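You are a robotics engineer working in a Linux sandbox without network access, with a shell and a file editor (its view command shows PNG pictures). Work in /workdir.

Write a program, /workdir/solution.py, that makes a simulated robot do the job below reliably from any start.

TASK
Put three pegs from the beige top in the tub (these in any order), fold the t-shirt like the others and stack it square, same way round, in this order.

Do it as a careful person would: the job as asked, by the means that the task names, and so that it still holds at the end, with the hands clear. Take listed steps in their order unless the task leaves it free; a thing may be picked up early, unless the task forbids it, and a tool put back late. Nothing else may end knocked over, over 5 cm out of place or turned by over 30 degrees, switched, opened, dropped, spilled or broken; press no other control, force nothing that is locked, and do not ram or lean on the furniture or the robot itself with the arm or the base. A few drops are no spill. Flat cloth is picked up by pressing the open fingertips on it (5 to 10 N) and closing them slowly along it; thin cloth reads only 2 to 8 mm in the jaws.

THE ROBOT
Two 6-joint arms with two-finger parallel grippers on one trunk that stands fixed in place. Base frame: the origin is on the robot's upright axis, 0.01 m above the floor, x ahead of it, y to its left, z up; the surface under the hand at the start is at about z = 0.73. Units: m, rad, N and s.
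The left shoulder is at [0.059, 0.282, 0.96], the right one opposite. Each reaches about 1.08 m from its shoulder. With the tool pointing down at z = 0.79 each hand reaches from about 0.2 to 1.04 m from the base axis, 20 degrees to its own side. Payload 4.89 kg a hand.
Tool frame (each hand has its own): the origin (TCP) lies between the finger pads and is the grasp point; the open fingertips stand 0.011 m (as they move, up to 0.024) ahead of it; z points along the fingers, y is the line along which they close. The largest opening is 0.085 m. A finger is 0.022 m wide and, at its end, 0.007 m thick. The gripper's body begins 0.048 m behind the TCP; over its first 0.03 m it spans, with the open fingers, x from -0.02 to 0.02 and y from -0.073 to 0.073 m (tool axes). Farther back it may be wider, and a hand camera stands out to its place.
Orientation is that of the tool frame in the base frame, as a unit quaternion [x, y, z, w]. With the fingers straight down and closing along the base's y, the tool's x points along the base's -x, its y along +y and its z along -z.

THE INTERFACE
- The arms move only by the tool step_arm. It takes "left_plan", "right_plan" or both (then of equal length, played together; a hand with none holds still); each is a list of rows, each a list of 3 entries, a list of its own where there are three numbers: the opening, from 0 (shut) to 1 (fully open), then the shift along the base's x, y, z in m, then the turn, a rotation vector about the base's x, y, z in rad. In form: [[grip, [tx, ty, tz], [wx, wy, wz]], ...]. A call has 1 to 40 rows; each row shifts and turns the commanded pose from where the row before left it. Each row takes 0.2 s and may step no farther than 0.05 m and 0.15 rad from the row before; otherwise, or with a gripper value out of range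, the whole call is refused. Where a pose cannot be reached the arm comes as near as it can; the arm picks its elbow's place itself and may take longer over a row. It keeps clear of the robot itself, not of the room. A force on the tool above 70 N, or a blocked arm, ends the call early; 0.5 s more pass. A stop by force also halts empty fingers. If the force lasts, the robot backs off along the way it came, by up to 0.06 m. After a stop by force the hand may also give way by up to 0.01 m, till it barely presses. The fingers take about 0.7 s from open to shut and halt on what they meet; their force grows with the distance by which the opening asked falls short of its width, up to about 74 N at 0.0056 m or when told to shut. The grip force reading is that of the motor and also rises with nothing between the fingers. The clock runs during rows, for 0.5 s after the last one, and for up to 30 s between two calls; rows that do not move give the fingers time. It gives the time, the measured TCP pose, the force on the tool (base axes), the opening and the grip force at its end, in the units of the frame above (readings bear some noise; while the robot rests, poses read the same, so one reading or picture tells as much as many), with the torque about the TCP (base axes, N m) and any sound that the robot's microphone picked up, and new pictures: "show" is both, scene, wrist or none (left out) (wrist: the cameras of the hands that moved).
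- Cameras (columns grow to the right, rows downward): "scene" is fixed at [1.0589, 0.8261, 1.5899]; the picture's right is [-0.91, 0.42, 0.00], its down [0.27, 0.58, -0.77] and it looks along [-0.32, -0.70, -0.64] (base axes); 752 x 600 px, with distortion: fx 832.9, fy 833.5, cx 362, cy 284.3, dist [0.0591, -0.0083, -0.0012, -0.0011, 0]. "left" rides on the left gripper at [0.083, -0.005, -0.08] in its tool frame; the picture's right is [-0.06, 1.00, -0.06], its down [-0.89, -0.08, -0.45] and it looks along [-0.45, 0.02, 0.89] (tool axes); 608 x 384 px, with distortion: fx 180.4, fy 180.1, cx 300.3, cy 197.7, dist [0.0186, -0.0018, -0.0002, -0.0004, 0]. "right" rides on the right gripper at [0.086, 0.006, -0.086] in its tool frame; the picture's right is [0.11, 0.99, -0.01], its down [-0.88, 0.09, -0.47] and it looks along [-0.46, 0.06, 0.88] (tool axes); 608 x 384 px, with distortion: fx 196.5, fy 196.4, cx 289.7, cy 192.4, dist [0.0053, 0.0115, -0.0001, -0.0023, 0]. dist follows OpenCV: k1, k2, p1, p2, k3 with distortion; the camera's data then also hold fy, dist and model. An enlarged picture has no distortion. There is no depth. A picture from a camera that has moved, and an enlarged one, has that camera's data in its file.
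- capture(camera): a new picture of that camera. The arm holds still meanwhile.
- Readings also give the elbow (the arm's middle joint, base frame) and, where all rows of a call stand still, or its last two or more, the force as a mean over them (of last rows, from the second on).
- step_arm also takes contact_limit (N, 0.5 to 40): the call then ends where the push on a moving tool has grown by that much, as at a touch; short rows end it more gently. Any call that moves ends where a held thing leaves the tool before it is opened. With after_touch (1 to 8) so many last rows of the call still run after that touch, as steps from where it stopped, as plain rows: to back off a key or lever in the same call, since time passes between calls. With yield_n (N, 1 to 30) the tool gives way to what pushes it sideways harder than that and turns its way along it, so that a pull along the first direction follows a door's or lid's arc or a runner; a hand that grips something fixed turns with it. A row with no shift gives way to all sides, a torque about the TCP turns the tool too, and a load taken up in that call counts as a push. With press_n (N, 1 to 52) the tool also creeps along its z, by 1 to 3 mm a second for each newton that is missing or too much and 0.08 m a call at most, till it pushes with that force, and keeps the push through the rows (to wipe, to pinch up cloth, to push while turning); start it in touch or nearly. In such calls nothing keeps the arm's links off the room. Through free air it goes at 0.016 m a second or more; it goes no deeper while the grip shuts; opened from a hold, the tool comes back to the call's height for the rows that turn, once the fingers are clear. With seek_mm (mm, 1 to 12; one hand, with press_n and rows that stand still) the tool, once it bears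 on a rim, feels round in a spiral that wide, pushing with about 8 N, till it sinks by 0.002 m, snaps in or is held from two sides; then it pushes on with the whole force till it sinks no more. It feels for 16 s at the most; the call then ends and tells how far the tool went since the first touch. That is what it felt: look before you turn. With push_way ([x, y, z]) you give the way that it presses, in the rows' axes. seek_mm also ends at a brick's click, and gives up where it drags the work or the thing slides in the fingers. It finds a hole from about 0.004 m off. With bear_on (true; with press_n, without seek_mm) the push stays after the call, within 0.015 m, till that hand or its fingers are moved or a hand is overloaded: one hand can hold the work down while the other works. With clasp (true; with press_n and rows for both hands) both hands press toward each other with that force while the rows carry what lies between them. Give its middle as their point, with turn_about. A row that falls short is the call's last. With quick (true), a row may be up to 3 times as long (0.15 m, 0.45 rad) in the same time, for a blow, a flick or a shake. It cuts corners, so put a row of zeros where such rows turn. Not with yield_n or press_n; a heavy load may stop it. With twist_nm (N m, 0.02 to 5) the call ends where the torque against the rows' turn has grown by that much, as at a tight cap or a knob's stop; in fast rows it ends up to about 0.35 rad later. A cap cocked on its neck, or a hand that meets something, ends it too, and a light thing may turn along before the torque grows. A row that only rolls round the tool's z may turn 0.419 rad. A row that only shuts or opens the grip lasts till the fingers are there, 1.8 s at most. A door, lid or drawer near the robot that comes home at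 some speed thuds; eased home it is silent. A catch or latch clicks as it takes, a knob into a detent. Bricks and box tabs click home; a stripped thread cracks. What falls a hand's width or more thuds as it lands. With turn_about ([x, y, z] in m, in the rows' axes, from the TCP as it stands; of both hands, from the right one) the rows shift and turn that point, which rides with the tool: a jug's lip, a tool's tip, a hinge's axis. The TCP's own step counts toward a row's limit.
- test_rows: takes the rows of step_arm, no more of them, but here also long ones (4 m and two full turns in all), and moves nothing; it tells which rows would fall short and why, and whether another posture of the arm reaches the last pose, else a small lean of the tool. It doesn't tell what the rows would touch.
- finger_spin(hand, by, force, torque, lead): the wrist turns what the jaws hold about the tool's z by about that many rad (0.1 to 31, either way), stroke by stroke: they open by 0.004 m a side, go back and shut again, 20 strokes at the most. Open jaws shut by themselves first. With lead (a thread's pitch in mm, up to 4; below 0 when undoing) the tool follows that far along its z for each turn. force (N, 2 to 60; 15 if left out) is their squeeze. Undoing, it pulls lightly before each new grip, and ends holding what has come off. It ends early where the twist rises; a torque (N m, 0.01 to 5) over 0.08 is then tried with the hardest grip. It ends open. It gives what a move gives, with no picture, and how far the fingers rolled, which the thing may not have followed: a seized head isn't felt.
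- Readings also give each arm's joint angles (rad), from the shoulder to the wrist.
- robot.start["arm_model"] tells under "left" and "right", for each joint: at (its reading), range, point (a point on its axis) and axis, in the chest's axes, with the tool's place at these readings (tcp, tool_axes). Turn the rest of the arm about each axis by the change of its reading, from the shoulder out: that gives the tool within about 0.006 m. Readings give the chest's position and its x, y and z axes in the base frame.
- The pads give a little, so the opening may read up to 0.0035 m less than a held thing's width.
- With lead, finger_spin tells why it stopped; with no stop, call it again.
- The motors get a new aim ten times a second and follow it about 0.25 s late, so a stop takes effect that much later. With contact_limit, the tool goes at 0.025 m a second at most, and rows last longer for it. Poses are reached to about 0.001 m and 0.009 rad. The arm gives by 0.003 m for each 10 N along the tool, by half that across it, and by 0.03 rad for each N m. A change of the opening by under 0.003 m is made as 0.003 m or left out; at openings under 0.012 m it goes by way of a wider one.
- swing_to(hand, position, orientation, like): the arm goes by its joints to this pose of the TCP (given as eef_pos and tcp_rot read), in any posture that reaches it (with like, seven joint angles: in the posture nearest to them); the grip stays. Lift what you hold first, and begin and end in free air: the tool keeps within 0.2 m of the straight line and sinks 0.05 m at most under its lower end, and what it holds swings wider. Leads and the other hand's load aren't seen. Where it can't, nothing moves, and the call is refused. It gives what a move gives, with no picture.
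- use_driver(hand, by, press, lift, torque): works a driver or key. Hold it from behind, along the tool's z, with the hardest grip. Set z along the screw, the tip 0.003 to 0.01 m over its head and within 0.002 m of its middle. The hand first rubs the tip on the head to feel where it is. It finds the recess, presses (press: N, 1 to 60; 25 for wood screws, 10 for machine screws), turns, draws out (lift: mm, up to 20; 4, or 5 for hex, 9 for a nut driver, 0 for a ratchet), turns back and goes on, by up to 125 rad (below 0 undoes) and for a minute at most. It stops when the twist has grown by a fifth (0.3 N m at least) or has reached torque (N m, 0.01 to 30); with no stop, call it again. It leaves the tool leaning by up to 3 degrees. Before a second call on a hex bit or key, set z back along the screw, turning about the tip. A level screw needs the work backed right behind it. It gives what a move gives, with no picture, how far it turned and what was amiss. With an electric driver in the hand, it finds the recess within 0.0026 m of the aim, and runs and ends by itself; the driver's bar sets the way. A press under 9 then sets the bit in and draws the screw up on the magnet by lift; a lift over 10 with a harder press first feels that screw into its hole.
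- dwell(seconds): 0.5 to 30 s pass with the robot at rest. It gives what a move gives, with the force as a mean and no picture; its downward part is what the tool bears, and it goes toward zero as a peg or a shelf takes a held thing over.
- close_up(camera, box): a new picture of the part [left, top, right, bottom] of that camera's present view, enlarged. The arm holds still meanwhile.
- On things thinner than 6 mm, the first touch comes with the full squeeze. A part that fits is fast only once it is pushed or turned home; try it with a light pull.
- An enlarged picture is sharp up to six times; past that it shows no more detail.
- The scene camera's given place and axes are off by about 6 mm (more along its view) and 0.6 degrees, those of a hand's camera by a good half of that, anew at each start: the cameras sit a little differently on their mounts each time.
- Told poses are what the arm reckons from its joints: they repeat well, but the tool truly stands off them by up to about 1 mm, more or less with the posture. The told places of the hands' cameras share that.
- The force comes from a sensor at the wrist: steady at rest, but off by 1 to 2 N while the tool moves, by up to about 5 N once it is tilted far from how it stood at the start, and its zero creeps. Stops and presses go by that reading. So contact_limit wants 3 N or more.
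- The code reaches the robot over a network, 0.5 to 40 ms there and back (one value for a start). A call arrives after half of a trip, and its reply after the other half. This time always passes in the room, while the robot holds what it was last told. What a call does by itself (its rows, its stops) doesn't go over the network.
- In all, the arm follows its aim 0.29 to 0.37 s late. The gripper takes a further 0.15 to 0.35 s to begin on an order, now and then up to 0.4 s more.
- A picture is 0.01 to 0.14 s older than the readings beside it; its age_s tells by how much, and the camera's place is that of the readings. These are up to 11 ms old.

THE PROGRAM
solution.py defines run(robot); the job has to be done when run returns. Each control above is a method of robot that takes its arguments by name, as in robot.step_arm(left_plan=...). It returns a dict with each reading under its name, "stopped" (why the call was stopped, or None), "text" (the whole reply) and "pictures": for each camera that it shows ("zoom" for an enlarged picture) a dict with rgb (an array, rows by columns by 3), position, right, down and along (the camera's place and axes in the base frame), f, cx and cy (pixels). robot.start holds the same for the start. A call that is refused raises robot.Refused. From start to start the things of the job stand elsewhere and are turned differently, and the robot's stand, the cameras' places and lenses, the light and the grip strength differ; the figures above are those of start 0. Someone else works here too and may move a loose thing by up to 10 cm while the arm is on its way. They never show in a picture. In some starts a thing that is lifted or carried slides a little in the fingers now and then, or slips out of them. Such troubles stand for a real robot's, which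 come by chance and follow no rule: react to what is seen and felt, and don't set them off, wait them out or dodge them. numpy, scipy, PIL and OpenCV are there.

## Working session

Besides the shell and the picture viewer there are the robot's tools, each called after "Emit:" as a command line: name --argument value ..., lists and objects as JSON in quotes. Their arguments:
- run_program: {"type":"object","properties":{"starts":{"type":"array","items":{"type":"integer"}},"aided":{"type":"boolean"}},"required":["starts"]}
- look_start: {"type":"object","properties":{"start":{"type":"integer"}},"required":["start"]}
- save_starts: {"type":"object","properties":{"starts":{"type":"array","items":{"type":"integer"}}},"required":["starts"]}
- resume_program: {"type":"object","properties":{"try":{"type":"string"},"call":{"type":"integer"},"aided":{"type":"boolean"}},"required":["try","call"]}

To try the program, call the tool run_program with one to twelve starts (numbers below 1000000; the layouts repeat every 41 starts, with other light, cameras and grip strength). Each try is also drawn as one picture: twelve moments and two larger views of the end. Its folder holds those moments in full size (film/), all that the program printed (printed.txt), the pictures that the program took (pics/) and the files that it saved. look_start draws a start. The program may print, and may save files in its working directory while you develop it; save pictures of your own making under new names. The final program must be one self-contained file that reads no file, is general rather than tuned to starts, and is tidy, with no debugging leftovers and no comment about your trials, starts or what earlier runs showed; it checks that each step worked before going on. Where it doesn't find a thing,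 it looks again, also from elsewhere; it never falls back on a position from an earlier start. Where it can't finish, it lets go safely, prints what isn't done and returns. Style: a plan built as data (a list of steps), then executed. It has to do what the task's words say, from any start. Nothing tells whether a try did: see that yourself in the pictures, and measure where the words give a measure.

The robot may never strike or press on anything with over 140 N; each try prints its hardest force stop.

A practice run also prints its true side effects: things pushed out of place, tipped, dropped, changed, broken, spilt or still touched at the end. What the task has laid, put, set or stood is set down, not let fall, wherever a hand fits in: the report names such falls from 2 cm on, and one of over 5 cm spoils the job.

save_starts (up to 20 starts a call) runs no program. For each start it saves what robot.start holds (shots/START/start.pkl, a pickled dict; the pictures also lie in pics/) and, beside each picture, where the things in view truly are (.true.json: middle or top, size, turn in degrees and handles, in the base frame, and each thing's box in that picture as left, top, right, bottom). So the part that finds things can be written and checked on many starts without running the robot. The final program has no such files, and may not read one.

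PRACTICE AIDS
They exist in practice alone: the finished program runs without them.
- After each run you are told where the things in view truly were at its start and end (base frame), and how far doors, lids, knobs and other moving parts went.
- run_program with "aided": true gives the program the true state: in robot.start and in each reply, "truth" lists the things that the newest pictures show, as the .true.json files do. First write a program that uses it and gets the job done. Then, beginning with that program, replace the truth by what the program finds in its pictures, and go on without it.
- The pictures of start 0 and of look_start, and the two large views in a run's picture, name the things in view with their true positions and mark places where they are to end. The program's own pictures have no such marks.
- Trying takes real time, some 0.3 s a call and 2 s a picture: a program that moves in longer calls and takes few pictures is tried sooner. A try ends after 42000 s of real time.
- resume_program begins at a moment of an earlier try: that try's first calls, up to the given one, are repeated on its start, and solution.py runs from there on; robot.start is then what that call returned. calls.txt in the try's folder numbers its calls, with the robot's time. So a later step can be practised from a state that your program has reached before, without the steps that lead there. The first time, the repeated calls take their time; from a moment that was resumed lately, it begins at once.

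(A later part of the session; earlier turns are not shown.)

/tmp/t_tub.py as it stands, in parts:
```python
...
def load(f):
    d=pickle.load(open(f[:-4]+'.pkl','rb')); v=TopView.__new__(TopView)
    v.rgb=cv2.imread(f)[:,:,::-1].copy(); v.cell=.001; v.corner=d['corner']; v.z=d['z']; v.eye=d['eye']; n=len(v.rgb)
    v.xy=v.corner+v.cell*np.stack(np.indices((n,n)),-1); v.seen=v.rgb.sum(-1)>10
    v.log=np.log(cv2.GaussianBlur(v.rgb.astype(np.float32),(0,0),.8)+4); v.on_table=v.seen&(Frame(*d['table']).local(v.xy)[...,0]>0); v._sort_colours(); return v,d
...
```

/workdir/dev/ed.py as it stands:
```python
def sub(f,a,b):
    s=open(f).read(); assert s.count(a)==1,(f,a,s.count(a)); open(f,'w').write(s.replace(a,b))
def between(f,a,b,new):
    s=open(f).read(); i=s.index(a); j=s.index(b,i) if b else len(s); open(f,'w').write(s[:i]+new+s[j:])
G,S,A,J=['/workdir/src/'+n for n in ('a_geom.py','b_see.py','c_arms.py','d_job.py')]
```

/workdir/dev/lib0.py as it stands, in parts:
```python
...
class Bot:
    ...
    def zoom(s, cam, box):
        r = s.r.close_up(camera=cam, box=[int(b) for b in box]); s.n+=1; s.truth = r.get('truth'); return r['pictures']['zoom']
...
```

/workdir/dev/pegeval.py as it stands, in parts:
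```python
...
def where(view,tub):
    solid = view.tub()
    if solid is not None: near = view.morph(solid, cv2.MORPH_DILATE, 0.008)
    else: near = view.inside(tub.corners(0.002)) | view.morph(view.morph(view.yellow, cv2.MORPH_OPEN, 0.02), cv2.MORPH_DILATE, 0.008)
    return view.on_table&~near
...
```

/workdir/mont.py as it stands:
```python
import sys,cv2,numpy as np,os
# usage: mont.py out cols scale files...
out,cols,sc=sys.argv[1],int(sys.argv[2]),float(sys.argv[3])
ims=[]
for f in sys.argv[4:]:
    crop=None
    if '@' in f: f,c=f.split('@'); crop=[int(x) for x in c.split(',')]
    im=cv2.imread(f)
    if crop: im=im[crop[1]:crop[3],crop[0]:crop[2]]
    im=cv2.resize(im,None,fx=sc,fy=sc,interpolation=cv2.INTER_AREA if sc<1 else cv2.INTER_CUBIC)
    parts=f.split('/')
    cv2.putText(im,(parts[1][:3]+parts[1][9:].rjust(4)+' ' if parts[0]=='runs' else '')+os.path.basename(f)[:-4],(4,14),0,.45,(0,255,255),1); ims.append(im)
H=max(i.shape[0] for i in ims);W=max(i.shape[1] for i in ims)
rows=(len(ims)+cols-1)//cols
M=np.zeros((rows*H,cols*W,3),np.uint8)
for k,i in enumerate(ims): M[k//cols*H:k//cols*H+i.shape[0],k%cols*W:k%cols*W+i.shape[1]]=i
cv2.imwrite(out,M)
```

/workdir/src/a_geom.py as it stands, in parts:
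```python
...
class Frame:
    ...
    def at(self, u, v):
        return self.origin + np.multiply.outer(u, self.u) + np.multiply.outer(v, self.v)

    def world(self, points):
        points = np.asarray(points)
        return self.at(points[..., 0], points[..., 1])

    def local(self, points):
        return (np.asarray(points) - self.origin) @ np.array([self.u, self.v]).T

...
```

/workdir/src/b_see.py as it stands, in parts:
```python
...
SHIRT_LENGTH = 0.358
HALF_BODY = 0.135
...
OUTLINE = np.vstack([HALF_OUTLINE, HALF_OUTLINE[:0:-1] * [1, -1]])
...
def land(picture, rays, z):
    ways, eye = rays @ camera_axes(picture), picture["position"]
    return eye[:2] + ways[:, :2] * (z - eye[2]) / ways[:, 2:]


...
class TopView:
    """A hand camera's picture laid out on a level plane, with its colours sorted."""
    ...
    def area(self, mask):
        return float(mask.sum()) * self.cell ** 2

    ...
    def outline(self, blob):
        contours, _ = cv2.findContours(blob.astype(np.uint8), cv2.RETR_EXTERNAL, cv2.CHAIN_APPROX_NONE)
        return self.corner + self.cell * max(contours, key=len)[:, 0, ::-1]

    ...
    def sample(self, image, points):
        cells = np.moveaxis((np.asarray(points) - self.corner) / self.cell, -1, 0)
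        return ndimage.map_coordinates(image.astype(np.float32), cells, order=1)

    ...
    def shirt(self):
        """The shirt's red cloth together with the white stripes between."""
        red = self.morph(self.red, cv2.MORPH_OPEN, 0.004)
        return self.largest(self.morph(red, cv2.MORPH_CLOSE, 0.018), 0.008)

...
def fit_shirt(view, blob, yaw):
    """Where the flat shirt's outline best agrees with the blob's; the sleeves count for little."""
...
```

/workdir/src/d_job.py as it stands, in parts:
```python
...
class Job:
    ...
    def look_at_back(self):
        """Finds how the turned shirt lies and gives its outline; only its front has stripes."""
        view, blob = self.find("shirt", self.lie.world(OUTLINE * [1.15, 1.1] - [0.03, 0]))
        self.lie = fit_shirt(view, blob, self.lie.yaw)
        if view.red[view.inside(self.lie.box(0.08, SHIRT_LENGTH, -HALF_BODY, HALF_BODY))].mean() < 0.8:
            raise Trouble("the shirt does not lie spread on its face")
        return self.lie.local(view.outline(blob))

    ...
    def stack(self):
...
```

View /workdir/pics/m0.png

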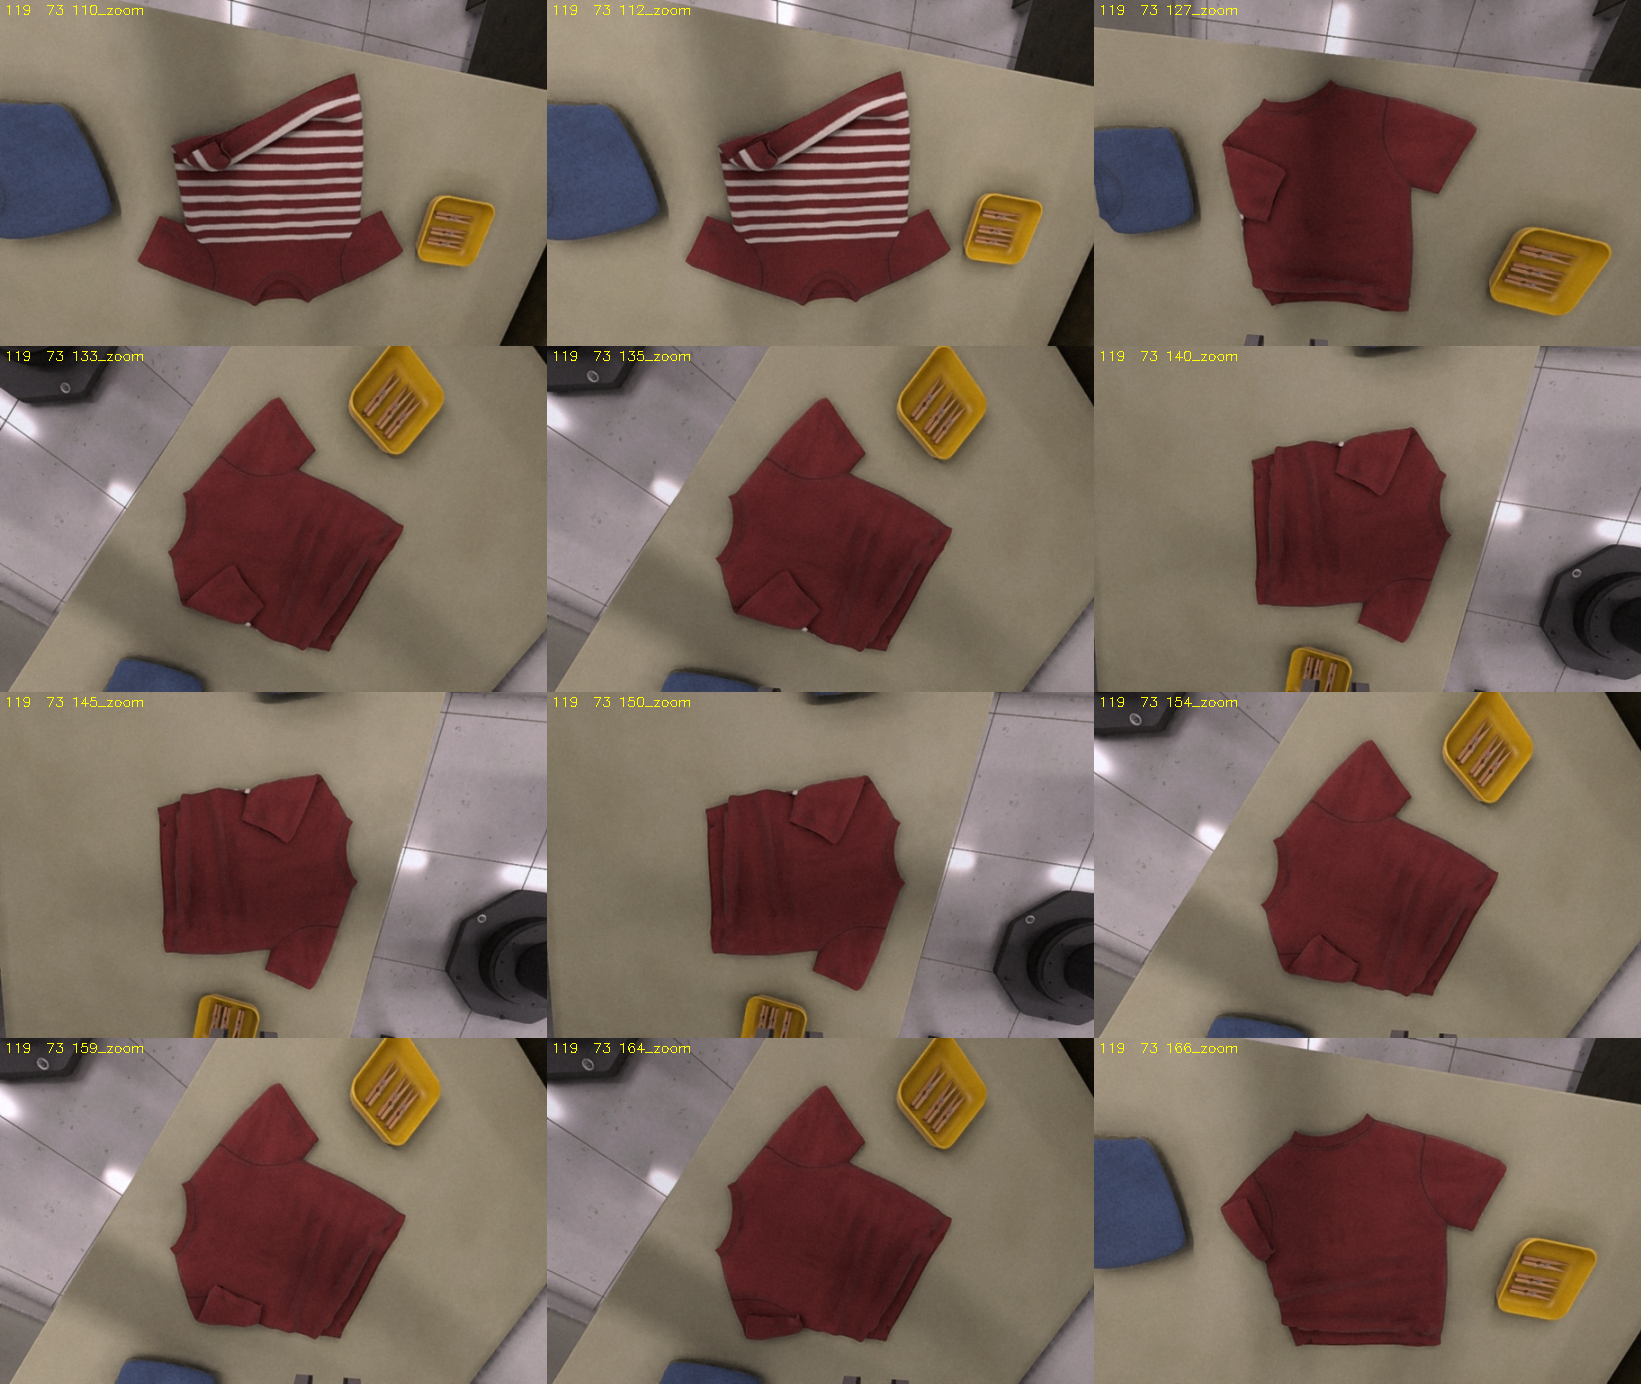

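```bash
cd /workdir && ls runs/119_start73/pics/*.png | head -45 | tr '\n' ' '; sed -n 55,92p runs/119_start73/calls.txt | tr '\n' ';'; rm -f pics/m0.png && python3 mont.py pics/m0.png 3 0.9 $(ls runs/119_start73/pics/*zoom.png | head -1) $(ls runs/119_start73/pics/*zoom.png | tail -26 | head -5); cat src/b_see.py | sed -n '/^def fit_shirt/,/^def fit_folded/p'
```

```text
runs/119_start73/pics/000_left.png runs/119_start73/pics/000_right.png runs/119_start73/pics/000_scene.png runs/119_start73/pics/001_left.png runs/119_start73/pics/002_right.png runs/119_start73/pics/005_zoom.png runs/119_start73/pics/008_right.png runs/119_start73/pics/010_right.png runs/119_start73/pics/017_left.png runs/119_start73/pics/019_left.png runs/119_start73/pics/021_left.png runs/119_start73/pics/024_left.png runs/119_start73/pics/028_right.png runs/119_start73/pics/030_right.png runs/119_start73/pics/032_right.png runs/119_start73/pics/035_right.png runs/119_start73/pics/037_right.png runs/119_start73/pics/040_right.png runs/119_start73/pics/042_zoom.png runs/119_start73/pics/045_zoom.png runs/119_start73/pics/047_zoom.png runs/119_start73/pics/049_zoom.png runs/119_start73/pics/053_zoom.png runs/119_start73/pics/060_left.png runs/119_start73/pics/067_zoom.png runs/119_start73/pics/069_zoom.png runs/119_start73/pics/072_zoom.png runs/119_start73/pics/079_left.png runs/119_start73/pics/086_zoom.png runs/119_start73/pics/088_zoom.png runs/119_start73/pics/091_zoom.png runs/119_start73/pics/098_left.png runs/119_start73/pics/104_zoom.png runs/119_start73/pics/108_zoom.png runs/119_start73/pics/110_zoom.png runs/119_start73/pics/112_zoom.png runs/119_start73/pics/127_zoom.png runs/119_start73/pics/133_zoom.png runs/119_start73/pics/135_zoom.png runs/119_start73/pics/140_zoom.png runs/119_start73/pics/145_zoom.png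 runs/119_start73/pics/150_zoom.png runs/119_start73/pics/154_zoom.png runs/119_start73/pics/159_zoom.png runs/119_start73/pics/164_zoom.png 55 82.3 s close_up;56 85.7 s step_arm;57 85.7 s close_up;58 88.3 s step_arm;59 88.3 s close_up;60 89.5 s step_arm;61 91.8 s step_arm;62 93.6 s step_arm;63 94.6 s step_arm;64 96.2 s step_arm;65 96.3 s capture;66 98.9 s step_arm;67 100.1 s step_arm;68 101.1 s step_arm;69 107.0 s step_arm;70 107.0 s close_up;71 110.3 s step_arm;72 110.3 s close_up;73 113.6 s step_arm;74 113.6 s close_up;75 114.7 s step_arm;76 117.0 s step_arm;77 118.2 s step_arm;78 119.2 s step_arm;79 120.4 s step_arm;80 120.4 s capture;81 122.7 s step_arm;82 124.3 s step_arm;83 125.3 s step_arm;84 131.2 s step_arm;85 131.2 s close_up;86 135.6 s step_arm;87 138.9 s step_arm;88 138.9 s close_up;89 139.9 s step_arm;90 139.9 s close_up;91 141.9 s step_arm;92 141.9 s close_up;def fit_shirt(view, blob, yaw):
    """Where the flat shirt's outline best agrees with the blob's; the sleeves count for little."""
    closed = np.vstack([OUTLINE, OUTLINE[:1]])
    marks = np.vstack([np.linspace(a, b, int(length(b - a) / 0.006) + 1, endpoint=False)
                       for a, b in zip(closed, closed[1:])])
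    weight = np.where(marks[:, 0] > 0.17, 1.0, 0.15)
    distance = view.cell * (ndimage.distance_transform_edt(blob) - ndimage.distance_transform_edt(~blob))
    distance = distance.astype(np.float32)
    middle = np.array([0.18, 0.0])

    def misfit(state, scale):
        gaps = view.sample(distance, Frame(state, state[2]).world(marks - middle))
        return float(weight @ (gaps ** 2 / (gaps ** 2 + scale ** 2)))

    fits = []
    for turn in (-0.4, -0.2, 0.0, 0.2, 0.4):
        state = np.append(view.xy[blob].mean(0), yaw + turn)
        for scale in (0.02, 0.005):
            simplex = state + np.vstack([np.zeros(3), np.diag([scale, scale, 5 * scale])])
            state = optimize.minimize(misfit, state, (scale,), "Nelder-Mead", options={
                "initial_simplex": simplex, "xatol": 3e-4, "fatol": 0.02}).x
        fits.append((misfit(state, 0.005), tuple(state)))
    state = min(fits)[1]
    return Frame(Frame(state, state[2]).world(-middle), state[2])


def find_pegs(view, tub):
    """The pegs that lie on the table outside the tub: narrow things of a warmer tint than the table."""
    tint = cv2.morphologyEx(np.maximum(view.warm - 0.5 * view.cool, 0), cv2.MORPH_TOPHAT, view.disc(0.03))
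    solid = view.tub()
    if solid is not None:
        near_tub = view.morph(solid, cv2.MORPH_DILATE, 0.008)
    else:
        patches = view.morph(view.yellow, cv2.MORPH_OPEN, 0.02)
        near_tub = view.inside(tub.corners(0.002)) | view.morph(patches, cv2.MORPH_DILATE, 0.008)
    near_shirt = view.morph(view.red & (view.warm > 0.4), cv2.MORPH_DILATE, 0.012)
    return find_bars(view, np.clip((tint - 0.04) / 0.12, 0, 1), view.on_table & ~near_tub & ~near_shirt)


def find_springs(view, tub):
    """The pegs in the tub, known by their steel springs, which are as pale as the table."""
    rgb = cv2.GaussianBlur(view.rgb.astype(np.float32), (0, 0), 1.5)
    pale = rgb[..., 2] / (rgb[..., 1] + 1)
    floor = view.inside(tub.corners(-0.014))
    pale -= np.median(pale[view.inside(tub.corners(-0.003)) & ~floor])
    pale = floor * pale / np.median(pale[view.on_table & ~view.yellow])
    springs, least = [], max(0.6, 0.75 * pale.max())
    while pale.max() > least:
        springs.append(view.peak(pale))
        pale[view.inside(Frame(springs[-1], tub.frame.yaw).box(-0.009, 0.009, -0.04, 0.04))] = 0
    return np.reshape(springs, (-1, 2))


def spans(edge, stations):
    """Least and greatest v of an outline at each u."""
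    slices = [edge[np.abs(edge[:, 0] - u) < np.abs(edge[:, 0] - u).min() + 0.004, 1] for u in stations]
    return np.array([(v.min(), v.max()) for v in slices])


def hem_corner(edge):
    """On the left of a shirt's outline: the u at which it ends, and its outermost point near there."""
    end = edge[edge[:, 1] > 0, 0].max()
    lower = edge[(edge[:, 0] > 0.27) & (edge[:, 0] < end - 0.025)]
    return end, lower[(lower @ [0.3, 1]).argmax()]


def fit_folded(points, yaw):
```

View /workdir/pics/m0.png

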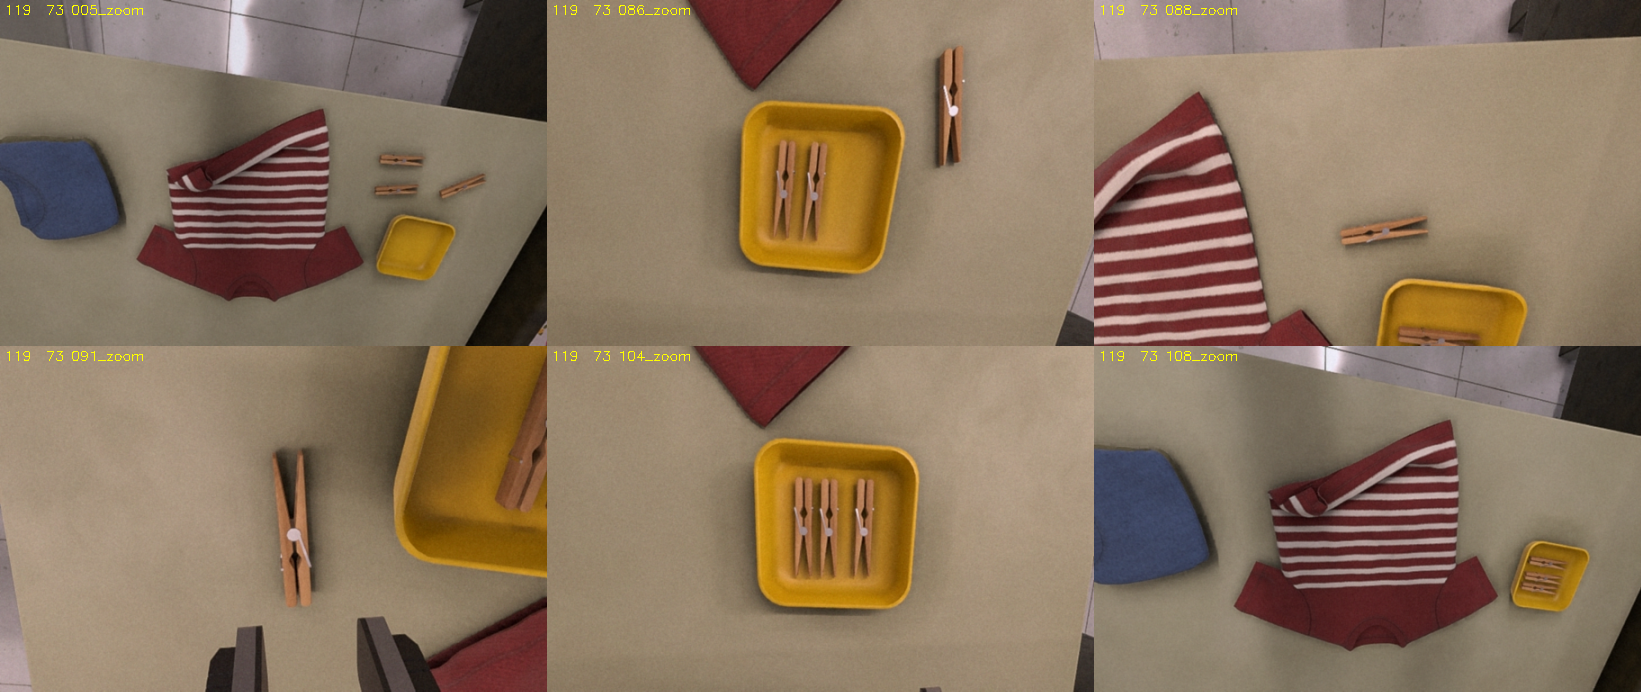

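```bash
cd /workdir && sed -n '1,/^def fit_shirt/p' src/b_see.py; sed -n '/^def fit_folded/,$p' src/b_see.py; ls dev; cat runs/119_start73/pics/108_zoom.json; ls shots | wc -l; du -sh runs
```

```text
# ---------------------------------------------------------------- seeing

# Half outline of the flat shirt: u runs from the collar's points to the hem.
SHIRT_LENGTH = 0.358
HALF_BODY = 0.135
CUFF_TOP, CUFF_BOTTOM = np.array([0.095, 0.218]), np.array([0.168, 0.173])
HALF_OUTLINE = np.array([(0.013, 0.0), (0.011, 0.03), (0.0, 0.048), (0.012, 0.064), CUFF_TOP,
                         CUFF_BOTTOM, (0.153, HALF_BODY), (SHIRT_LENGTH, HALF_BODY)])
OUTLINE = np.vstack([HALF_OUTLINE, HALF_OUTLINE[:0:-1] * [1, -1]])


def camera_axes(picture):
    return np.array([picture["right"], picture["down"], picture["along"]])


def rays_to(picture, xy, z):
    points = np.concatenate([xy, np.full(xy.shape[:-1] + (1,), z)], -1)
    return (points - picture["position"]) @ camera_axes(picture).T


def land(picture, rays, z):
    ways, eye = rays @ camera_axes(picture), picture["position"]
    return eye[:2] + ways[:, :2] * (z - eye[2]) / ways[:, 2:]


def match_views(one, other):
    """Places of the same corners in two top views."""
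    usable = one.on_table & other.on_table & ~(one.yellow | one.blue)
    usable = one.morph(usable, cv2.MORPH_ERODE, 0.04).astype(np.uint8)
    greys = [np.clip(170 * np.exp(view.light), 0, 255).astype(np.uint8) for view in (one, other)]
    greys = [np.where(one.on_table & other.on_table, grey, np.uint8(170)) for grey in greys]
    seeds = cv2.goodFeaturesToTrack(greys[0], 80, 0.12, 8, mask=usable, blockSize=7)
    if seeds is None:
        return np.zeros((0, 2)), np.zeros((0, 2))
    moved, found, _ = cv2.calcOpticalFlowPyrLK(*greys, seeds, None, winSize=(21, 21), maxLevel=3)
    good = (found[:, 0] > 0) & (np.linalg.norm(moved - seeds, axis=-1)[:, 0] * one.cell < 0.02)
    return tuple(one.corner + one.cell * cells[good, 0, ::-1] for cells in (seeds, moved))


class Mount:
    """A hand camera as it sits on the tool."""

    def __init__(self, picture, tcp, rotation):
        back = rotation.inv()
        self.place = back.apply(picture["position"] - tcp)
        self.axes = back.apply([picture["right"], picture["down"], picture["along"]])
        self.lens = {key: picture[key] for key in ("f", "fy", "cx", "cy")}
        self.rows, self.columns = picture["rgb"].shape[:2]
        to_tips = np.array([0.014, 0, 0.026]) - self.place
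        self.off_fingers = self.axes @ [to_tips[2], 0, -to_tips[0]]
        self.error = np.zeros(6)

    def corrected(self, picture, error=None):
        """The picture with the camera's shift and turn on its bracket taken out."""
        error = self.error if error is None else error
        axes = camera_axes(picture)
        right, down, along = Rotation.from_rotvec(error[3:]).as_matrix() @ axes
        return dict(picture, position=picture["position"] + error[:3] @ axes,
                    right=right, down=down, along=along)

    def calibrate(self, pictures, centre, z, table):
        """Finds the error that makes several pictures of flat things agree."""
        for _ in range(2):
            shots = [self.corrected(picture) for picture in pictures]
            views = [TopView(shot, self, centre, z, 0.2, table=table) for shot in shots]
            matches = []
            for a, b in combinations(range(len(views)), 2):
                places = match_views(views[a], views[b])
                matches.append([(pictures[i], rays_to(shots[i], xy, z)) for i, xy in zip((a, b), places)])

            def misfit(error):
                gaps = [error / ([0.004] * 3 + [0.007] * 3)]
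                for pair in matches:
                    one, other = (land(self.corrected(p, error), rays, z) for p, rays in pair)
                    gaps.append((one - other).ravel() / 0.001)
                return np.concatenate(gaps)

            self.error = optimize.least_squares(misfit, self.error, loss="soft_l1", x_scale=0.003).x
        if length(self.error[:3]) > 0.025 or length(self.error[3:]) > 0.04:
            self.error = np.zeros(6)

    def shows(self, rays, margin):
        """Which rays (camera axes) are in the picture and clear of the fingers."""
        depth = np.maximum(rays[..., 2], 1e-6)
        column = self.lens["cx"] + self.lens["f"] * rays[..., 0] / depth
        row = self.lens["cy"] + self.lens["fy"] * rays[..., 1] / depth
        return ((column > margin) & (column < self.columns - margin) & (row > margin)
                & (row < self.rows - margin) & (rays @ self.off_fingers > 0))


class TopView:
    """A hand camera's picture laid out on a level plane, with its colours sorted."""

    def __init__(self, picture, mount, centre, z, half=0.35, cell=0.001, table=None):
        self.cell, self.z, self.eye = cell, z, picture["position"]
        self.corner = np.asarray(centre[:2]) - half
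        count = int(2 * half / cell)
        self.xy = self.corner + cell * np.stack(np.indices((count, count)), -1)
        rays = rays_to(picture, self.xy, z)
        column, row = self._pixels(picture, rays)
        rows, columns = picture["rgb"].shape[:2]
        self.seen = (mount.shows(rays, -30) & (column > 1) & (column < columns - 2)
                     & (row > 1) & (row < rows - 2))
        self.rgb = cv2.remap(picture["rgb"], column, row, cv2.INTER_CUBIC)
        self.log = np.log(cv2.GaussianBlur(self.rgb.astype(np.float32), (0, 0), 0.8) + 4)
        self.on_table = self.seen & (table.local(self.xy)[..., 0] > 0 if table
                                     else self.xy[..., 0] > 0.68)
        self._sort_colours()

    @staticmethod
    def _pixels(picture, rays):
        depth = np.maximum(rays[..., 2], 0.02)
        x, y = rays[..., 0] / depth, rays[..., 1] / depth
        k1, k2, p1, p2, k3 = picture.get("dist", np.zeros(5))
        r2 = x * x + y * y
        radial = 1 + r2 * (k1 + r2 * (k2 + r2 * k3))
        x, y = (x * radial + 2 * p1 * x * y + p2 * (r2 + 2 * x * x),
                y * radial + p1 * (r2 + 2 * y * y) + 2 * p2 * x * y)
        column = picture["cx"] + picture["f"] * x
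        row = picture["cy"] + picture.get("fy", picture["f"]) * y
        return column.clip(-9, 9e3).astype(np.float32), row.clip(-9, 9e3).astype(np.float32)

    def _sort_colours(self):
        """Colours are taken relative to the table's, which cancels the camera's cast."""
        light = self.log[..., 1]
        warm, cool = self.log[..., 0] - light, self.log[..., 2] - light
        plain = self.on_table & (np.abs(warm - 0.1) < 0.3) & (np.abs(cool + 0.2) < 0.35)
        plain = plain if plain.sum() > 50 else np.ones_like(plain)
        plain &= light > np.percentile(light[plain], 90) - 0.5
        self.warm, self.cool, self.light = (c - np.median(c[plain]) for c in (warm, cool, light))
        self.red = self.seen & (self.warm > 0.28) & (self.cool > -0.08)
        self.blue = self.seen & (self.cool - self.warm > 0.42) & (self.warm < -0.1) & (self.light > -1.5)
        self.yellow = self.seen & (self.cool < -0.5) & (self.light > -0.8)

    def disc(self, diameter):
        size = int(diameter / self.cell) | 1
        return cv2.getStructuringElement(cv2.MORPH_ELLIPSE, (size, size))

    def morph(self, mask, operation, diameter):
        return cv2.morphologyEx(mask.astype(np.uint8), operation, self.disc(diameter)) > 0

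    def area(self, mask):
        return float(mask.sum()) * self.cell ** 2

    def largest(self, mask, least_area):
        labels, count = ndimage.label(mask)
        if count:
            blob = labels == 1 + np.argmax(np.bincount(labels.ravel())[1:])
            if self.area(blob) >= least_area:
                return ndimage.binary_fill_holes(blob)
        return None

    def whole(self, blob):
        """Whether the picture shows the blob with table all round it."""
        if blob is None or blob[[0, -1]].any() or blob[:, [0, -1]].any():
            return False
        return not (self.morph(blob, cv2.MORPH_DILATE, 0.006) & ~self.seen).any()

    def outline(self, blob):
        contours, _ = cv2.findContours(blob.astype(np.uint8), cv2.RETR_EXTERNAL, cv2.CHAIN_APPROX_NONE)
        return self.corner + self.cell * max(contours, key=len)[:, 0, ::-1]

    def inside(self, polygon):
        mask = np.zeros(self.seen.shape, np.uint8)
        cells = np.round((polygon - self.corner) / self.cell).astype(np.int32)
        return cv2.fillPoly(mask, [cells[:, ::-1].copy()], 1) > 0

    def sample(self, image, points):
        cells = np.moveaxis((np.asarray(points) - self.corner) / self.cell, -1, 0)
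        return ndimage.map_coordinates(image.astype(np.float32), cells, order=1)

    def peak(self, image):
        return self.xy[np.unravel_index(image.argmax(), image.shape)]

    def bare(self):
        bare = (np.abs(self.warm) < 0.12) & (np.abs(self.cool) < 0.12) & (self.light > -0.6)
        return self.morph(bare & self.on_table, cv2.MORPH_CLOSE, 0.003)

    def shirt(self):
        """The shirt's red cloth together with the white stripes between."""
        red = self.morph(self.red, cv2.MORPH_OPEN, 0.004)
        return self.largest(self.morph(red, cv2.MORPH_CLOSE, 0.018), 0.008)

    def pile(self):
        return self.largest(self.morph(self.blue & self.on_table, cv2.MORPH_OPEN, 0.006), 0.008)

    def tub(self):
        """The hull of the yellow, since pegs may hide parts of it."""
        yellow = self.morph(self.yellow & self.on_table, cv2.MORPH_OPEN, 0.006)
        if self.area(yellow) < 0.002:
            return None
        yellow &= self.cool < 0.7 * np.median(self.cool[yellow])
        blob = self.largest(self.morph(yellow, cv2.MORPH_OPEN, 0.004), 0.002)
        return None if blob is None else self.hull(blob)

    def hull(self, blob):
        corners = cv2.convexHull(np.argwhere(blob).astype(np.int32))[:, 0]
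        return self.inside(self.corner + self.cell * corners)


def fit_box(points, yaw):
    """The smallest rectangle round the points, its u axis the one nearest to yaw."""
    angle = cv2.minAreaRect((points * 1000).astype(np.float32))[2]
    axes = Frame((0, 0), nearest_turn(np.radians(angle), yaw, np.pi / 2))
    return bounding_box(points, axes.yaw)


def bounding_box(points, yaw):
    axes = Frame((0, 0), yaw)
    low, high = axes.local(points).min(0), axes.local(points).max(0)
    return Box(Frame(axes.world((low + high) / 2), yaw), *(high - low))


def find_bars(view, wood, where):
    """Peg-shaped bars in a map of how wooden each cell looks (0 to 1), best first."""
    wood = np.where(where, wood, 0).astype(np.float32)
    reach = int(0.04 / view.cell)
    offsets = view.cell * (np.stack(np.indices((2 * reach + 1,) * 2), -1) - reach)
    yaws = np.radians(np.arange(0, 180, 10))
    scores = []
    for yaw in yaws:
        along, across = np.abs(np.moveaxis(Frame((0, 0), yaw).local(offsets), -1, 0))
        core = (along < 0.033) & (across < 0.0055)
        flanks = (along < 0.033) & (across > 0.008) & (across < 0.013)
        scores.append(cv2.filter2D(wood, -1, core / core.sum() - 0.5 * flanks / flanks.sum()))
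    best, which = np.max(scores, 0), np.argmax(scores, 0)
    peaks = np.argwhere((best > 0.4) & (best == ndimage.maximum_filter(best, 9)))
    bars, wooden = [], view.xy[wood > 0.4]
    for cell in sorted(map(tuple, peaks), key=lambda cell: -best[cell]):
        frame = Frame(view.xy[cell], yaws[which[cell]])
        for _ in range(3):
            body = (np.abs(frame.local(wooden)) < [0.048, 0.011]).all(-1)
            if body.sum() < 100:
                break
            points = wooden[body]
            frame = Frame(points.mean(0), bearing(np.linalg.eigh(np.cov(points.T))[1][:, 1]))
            ends = np.percentile(frame.local(points)[:, 0], [0.5, 99.5])
            frame = Frame(frame.at(ends.mean(), 0), frame.yaw)
        else:
            unbroken = np.diff(np.sort(frame.local(points)[:, 0])).max() < 0.008
            if unbroken and 0.05 < ends[1] - ends[0] < 0.09:
                bars.append(frame)
                wooden = wooden[~body]
    return bars


def find_table_edge(view, guess, depth, turns):
    """The plainest straight step of colour behind a frame whose u points onto the table."""
    along = np.arange(-0.25, 0.25, 0.005)
    back = np.arange(-depth, 0.0, 0.002)
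    cloth = view.morph(view.red, cv2.MORPH_DILATE, 0.012)
    cloth |= view.morph(view.blue & view.on_table, cv2.MORPH_DILATE, 0.04)
    best = (0.0, None)
    for turn in turns:
        frame = guess.moved(0, 0, turn)
        points = frame.at(*np.meshgrid(back, along, indexing="ij"))
        usable = view.sample(view.seen & ~cloth, points) > 0.99
        colour = np.stack([view.sample(c, points) for c in (view.light, 3 * view.warm, 3 * view.cool)], -1)
        step = np.linalg.norm(colour[4:] - colour[:-4], axis=-1)
        score = (np.minimum(step, 0.3) * (usable[4:] & usable[:-4])).mean(1)
        score = ndimage.gaussian_filter1d(score, 1.5)
        if score.max() > best[0]:
            best = (score.max(), frame.moved(back[2 + score.argmax()]))
    return best[1] if best[0] > 0.08 else None


def fit_shirt(view, blob, yaw):
def fit_folded(points, yaw):
    """The rectangle of a folded garment, laid midway between its long sides."""
    for _ in range(2):
        box = bounding_box(points, yaw)
        stations = box.length * np.linspace(-0.33, 0.33, 12)
        sides = spans(box.frame.local(points), stations)
        slope, offset = np.polyfit(stations, sides.mean(1), 1)
        yaw += slope
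    return Box(box.frame.moved(0, offset, slope), box.length, np.ptp(sides, axis=1).mean())


def fit_pile(view, blob):
    """The top shirt of the pile; u runs from its fold to its collar, known by the notch."""
    points = view.outline(blob)
    first = fit_box(points, 0.0).frame.yaw

    def notch(box):
        u, v = box.frame.local(points).T
        tips = [u[(side * v > 0.03) & (side * v < 0.06)].max() for side in (1, -1)]
        return np.mean(tips) - u[np.abs(v) < 0.02].max() + 0.2 * (box.length - box.width)

    rough = max((bounding_box(points, nearest_turn(first + k * np.pi / 2, 0, 2 * np.pi))
                 for k in range(4)), key=notch)
    return fit_folded(points, rough.frame.yaw)
ba.py
common.py
creep.py
e1.py
e2.py
e3.py
ed.py
endsheet.py
fin.py
fronts.py
gaps.py
hemf.py
hooks.py
joints.py
last.sh
lastrel.sh
lib0.py
moved.py
neck.py
obs_solution.py
offl.py
p95.py
pegeval.py
pegset.pkl
pegset.py
piles.py
pk.py
probe_wall.py
rel.py
release.py
release_upright.py
relsheet.sh
rep.sh
rl.py
side.py
sides.py
smooth.py
steep.py
stepstack.py
stepstack2.py
stepstack3.py
stepstack4.py
strips.sh
t_see.py
takeshot.py
tmp.py
tops.py
tubs.py
vis.py
vp99.py
x_stub.py
yaw.pkl
yaw.py
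yaw2.py
{"position": [0.705, -0.2329, 1.26], "right": [-0.0744, 0.9837, 0.1637], "down": [0.8778, -0.0133, 0.479], "along": [0.4733, 0.1794, -0.8624], "f": 365.0, "cx": 372.2, "cy": 320.5, "age_s": 0.095}32
5.7G	runs
```

```bash
cd /workdir && cat dev/fronts.py; cat dev/offl.py; ls runs | sed 's/_start.*//' | sort -n | uniq -c | tail -50 | tr '\n' ' '; df -h /workdir | tail -1
```

```text
exec(open('/workdir/dev/offl.py').read().replace("__main__","x"))
seen={}
for d in sorted(glob.glob('/workdir/runs/0*_start*')):
    f=sorted(glob.glob(d+'/v*open_hem.jpg'))
    if f: seen[int(d.split('start')[1].split('_')[0])]=f[0]
T=[]
for k in sorted(seen):
    v,x=load(seen[k]); b=v.shirt(); fr=fit_shirt(v,b,x['table'][1]+np.pi,lower_only=True)
    e=fr.local(v.outline(b))
    print(k,[np.round(1000*spans(e*[1,s],[.085,.11,.135])[:,1]).astype(int).tolist() for s in (1,-1)],[ [int(1000*np.linalg.norm(e-c*[1,s],axis=1).min()) for c in (CUFF_TOP,CUFF_BOTTOM)] for s in (1,-1)])
    U,V=np.meshgrid(np.arange(-.03,.39,.0013),np.arange(-.26,.26,.0013),indexing='ij'); P=fr.at(U,V)
    im=np.clip(1.3*np.stack([v.sample(v.rgb[...,c],P) for c in (2,1,0)],-1),0,255).astype(np.uint8).copy()
    cv2.polylines(im,[np.round((OUTLINE[:,::-1]+[.26,.03])/.0013).astype(np.int32)],True,(0,255,0),1)
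    cv2.putText(im,str(k),(5,20),0,.7,(255,0,0),2); T.append(im)
n=5
while len(T)%n: T.append(T[0]*0)
cv2.imwrite('/workdir/pics/m0.png',np.vstack([np.hstack(T[i:i+n]) for i in range(0,len(T),n)]))
import sys,glob,pickle,numpy as np,cv2
sys.path.insert(0,'/workdir')
exec(open('/workdir/src/a_geom.py').read()+open('/workdir/src/b_see.py').read())
def load(f):
    d=pickle.load(open(f[:-4]+'.pkl','rb')); v=TopView.__new__(TopView)
    v.rgb=cv2.imread(f)[:,:,::-1].copy(); v.cell=.001; v.corner=d['corner']; v.z=d['z']; v.eye=d['eye']; n=len(v.rgb)
    v.xy=v.corner+v.cell*np.stack(np.indices((n,n)),-1); v.seen=v.rgb.sum(-1)>10
    v.log=np.log(cv2.GaussianBlur(v.rgb.astype(np.float32),(0,0),.8)+4); v.on_table=v.seen&(Frame(*d['table']).local(v.xy)[...,0]>0); v._sort_colours(); return v,d
if __name__=='__main__':
  ims=[]
  for dd in sorted(glob.glob('/workdir/runs/00[678]_*')):
    f=sorted(glob.glob(dd+'/v*stow*.jpg'))[-1]
    v,d=load(f); b=v.tub()
    if b is None: continue
    box=fit_box(v.outline(b),0); c=np.round((box.frame.origin-v.corner)*1000).astype(int)
    if min(c)<70: continue
    sl=np.s_[c[0]-70:c[0]+70,c[1]-70:c[1]+70]
    y=np.percentile(v.cool[b],30)
    w=np.clip((v.cool/y*-1+1),0,1)
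    ims.append(np.vstack([v.rgb[sl][:,:,::-1],np.repeat((255*w[sl]).astype(np.uint8)[...,None],3,2)])); print(dd[-11:],round(y,2),np.round(box[1:],3),end='; ')
  cv2.imwrite('/workdir/pics/m0.png',np.hstack(ims[4:16]))
      1 070       1 071       1 072       1 073       1 074       1 075       1 076       1 077       1 078       1 079       1 080       1 081       1 082       1 083       1 084       1 085       1 086       1 087       1 088       1 089       1 090       1 091       1 092       1 093       1 094       1 095      12 096      10 097       8 098      12 099       1 100       1 101       1 102       1 103       1 104      12 105      12 106      12 107       1 108       1 109       1 110       1 111       1 112       1 113      12 114       1 115      11 116       1 117       1 118      12 119 /dev/vda        252G  7.3G   74G   9% /
```

```bash
cd /workdir && cat > dev/rawv.py <<'EOF'
import sys,glob,pickle,json,numpy as np,cv2
exec(open('/workdir/src/a_geom.py').read()+open('/workdir/src/b_see.py').read())
class AnyMount:
    def shows(self,rays,m): return rays[...,2]>0.02
def pic(f):
    j=json.load(open(f[:-4]+'.json')); p={k:(np.array(v) if isinstance(v,list) else v) for k,v in j.items()}
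    p['rgb']=cv2.imread(f)[:,:,::-1].copy(); return p
def top(f,centre=None,z=0.745,half=0.33):
    p=pic(f)
    if centre is None:
        h,w=p['rgb'].shape[:2]
        centre=land(p,np.array([[(w/2-p['cx'])/p['f'],(h/2-p['cy'])/p['f'],1]]),z)[0]
    return TopView(p,AnyMount(),centre,z,half)
def tile(v,fr,label,cell=.0016,frs=()):
    U,V=np.meshgrid(np.arange(-.04,.40,cell),np.arange(-.26,.26,cell),indexing='ij'); P=fr.at(U,V)
    im=np.clip(1.3*np.stack([v.sample(v.rgb[...,c],P) for c in (2,1,0)],-1),0,255).astype(np.uint8).copy()
    for g,col in ((fr,(0,255,0)),*[(g,(255,255,0)) for g in frs]):
        o=fr.local(g.world(OUTLINE))
        cv2.polylines(im,[np.round((o[:,::-1]+[.26,.04])/cell).astype(np.int32)],True,col,1)
    cv2.putText(im,label,(5,20),0,.6,(255,0,0),2); return im
def sheet(T,n,f='/workdir/pics/m0.png'):
    while len(T)%n: T.append(T[0]*0)
    cv2.imwrite(f,np.vstack([np.hstack(T[i:i+n]) for i in range(0,len(T),n)]))
EOF
rm -f pics/m0.png; python3 - <<'EOF'
exec(open('/workdir/dev/rawv.py').read())
T=[]
for f in ['runs/119_start73/pics/108_zoom.png','runs/119_start73/pics/005_zoom.png']+[sorted(glob.glob(f'runs/119_start{k}/pics/*zoom.png'))[0] for k in (71,76,78,80,81,82)]:
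    v=top(f); b=v.shirt(); fr=fit_shirt(v,b,np.pi); T.append(tile(v,fr,f[5:16]))
sheet(T,4)
EOF
```

```text
(no output)
```

View /workdir/pics/m0.png

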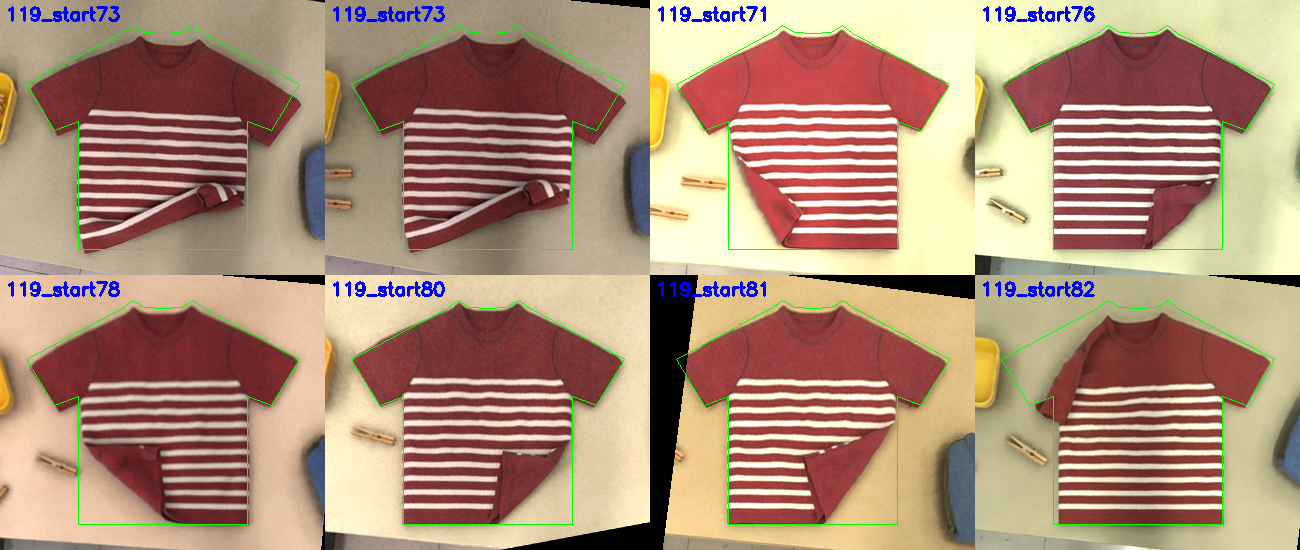

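```bash
cd /workdir && rm -f pics/m0.png; python3 - <<'EOF'
exec(open('/workdir/dev/rawv.py').read())
T=[]
f='runs/119_start73/pics/108_zoom.png'
for z in (0.735,0.74,0.745,0.75):
    v=top(f,z=z); b=v.shirt()
    for y0 in (-0.1,0.0,0.05):
        fr=fit_shirt(v,b,np.pi+y0); print(z,y0,np.round(fr.origin,3),round(fr.yaw-np.pi,3)); T.append(tile(v,fr,f'{z} {y0}'))
sheet(T,6)
EOF
```

```text
0.735 -0.1 [ 1.025 -0.218] 0.059
0.735 0.0 [ 1.025 -0.218] 0.059
0.735 0.05 [ 1.025 -0.218] 0.059
0.74 -0.1 [ 1.023 -0.219] 0.052
0.74 0.0 [ 1.023 -0.219] 0.052
0.74 0.05 [ 1.023 -0.219] 0.052
0.745 -0.1 [ 1.04  -0.094] 0.45
0.745 0.0 [ 1.035 -0.207] 0.106
0.745 0.05 [ 1.03 -0.21] 0.098
0.75 -0.1 [ 1.041 -0.098] 0.451
0.75 0.0 [ 1.041 -0.098] 0.452
0.75 0.05 [ 1.042 -0.098] 0.45
```

```bash
cd /workdir && python3 - <<'EOF'
exec(open('dev/ed.py').read())
sub(S, '''def fit_shirt(view, blob, yaw):
    """Where the flat shirt's outline best agrees with the blob's; the sleeves count for little."""''',
'''def fit_shirt(view, blob, yaw, upper=1.0):
    """Where the flat shirt's outline best agrees with the blob's; upper weighs sleeves and collar."""''')
sub(S, 'np.where(marks[:, 0] > 0.17, 1.0, 0.15)', 'np.where(marks[:, 0] > 0.17, 1.0, upper)')
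sub(J, 'self.lie = fit_shirt(view, blob, self.lie.yaw)', 'self.lie = fit_shirt(view, blob, self.lie.yaw, upper=0.15)')
EOF
cat > dev/front2.py <<'EOF'
exec(open('/workdir/dev/rawv.py').read())
seen={}
for d in sorted(glob.glob('/workdir/runs/*_start*')):
    f=sorted(glob.glob(d+'/pics/00[3-6]_zoom.png'))
    if f and len(glob.glob(d+'/pics/*.png'))>30 and int(d.split('/')[-1][:3])>8: seen[int(d.split('start')[1].split('_')[0])]=f[0]
print(len(seen))
T=[];R=[]
for k in sorted(seen):
    v=top(seen[k],z=0.746); b=v.shirt()
    if b is None: print(k,'none'); continue
    a=fit_shirt(v,b,np.pi,1.0); c=fit_shirt(v,b,np.pi,0.15)
    e=a.local(v.outline(b))
    depth=max(np.linalg.norm(e-[SHIRT_LENGTH,s*HALF_BODY],axis=1).min() for s in (1,-1))
    diff=np.linalg.norm(a.world(OUTLINE)-c.world(OUTLINE),axis=1).max()
    R.append((k,depth,diff,v.area(b),tile(v,a,str(k),.0026,[c])))
pickle.dump(R,open('/workdir/dev/front2.pkl','wb'))
print([(k,round(d*1000)) for k,_,d,_,_ in R if d>0.01])
EOF
time python3 dev/front2.py; rm -f pics/m0.png; python3 - <<'EOF'
exec(open('/workdir/dev/rawv.py').read())
R=pickle.load(open('/workdir/dev/front2.pkl','rb'))
R.sort(key=lambda r:r[3])
sheet([r[4] for r in R[:63]],9)
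EOF
```

```text
136
[(0, 36), (1, 49), (3, 25), (6, 22), (12, 11), (20, 11), (22, 14), (25, 12), (29, 12), (30, 14), (32, 159), (33, 585), (47, 15), (50, 707), (64, 12), (66, 14), (73, 159), (78, 14), (81, 709), (102, 11), (105, 11), (107, 14), (123, 42), (126, 19), (132, 749), (143, 25), (148, 12), (152, 12), (170, 15), (206, 52), (208, 20), (211, 10)]
real	0m34.012s
user	0m33.521s
sys	0m0.520s
```

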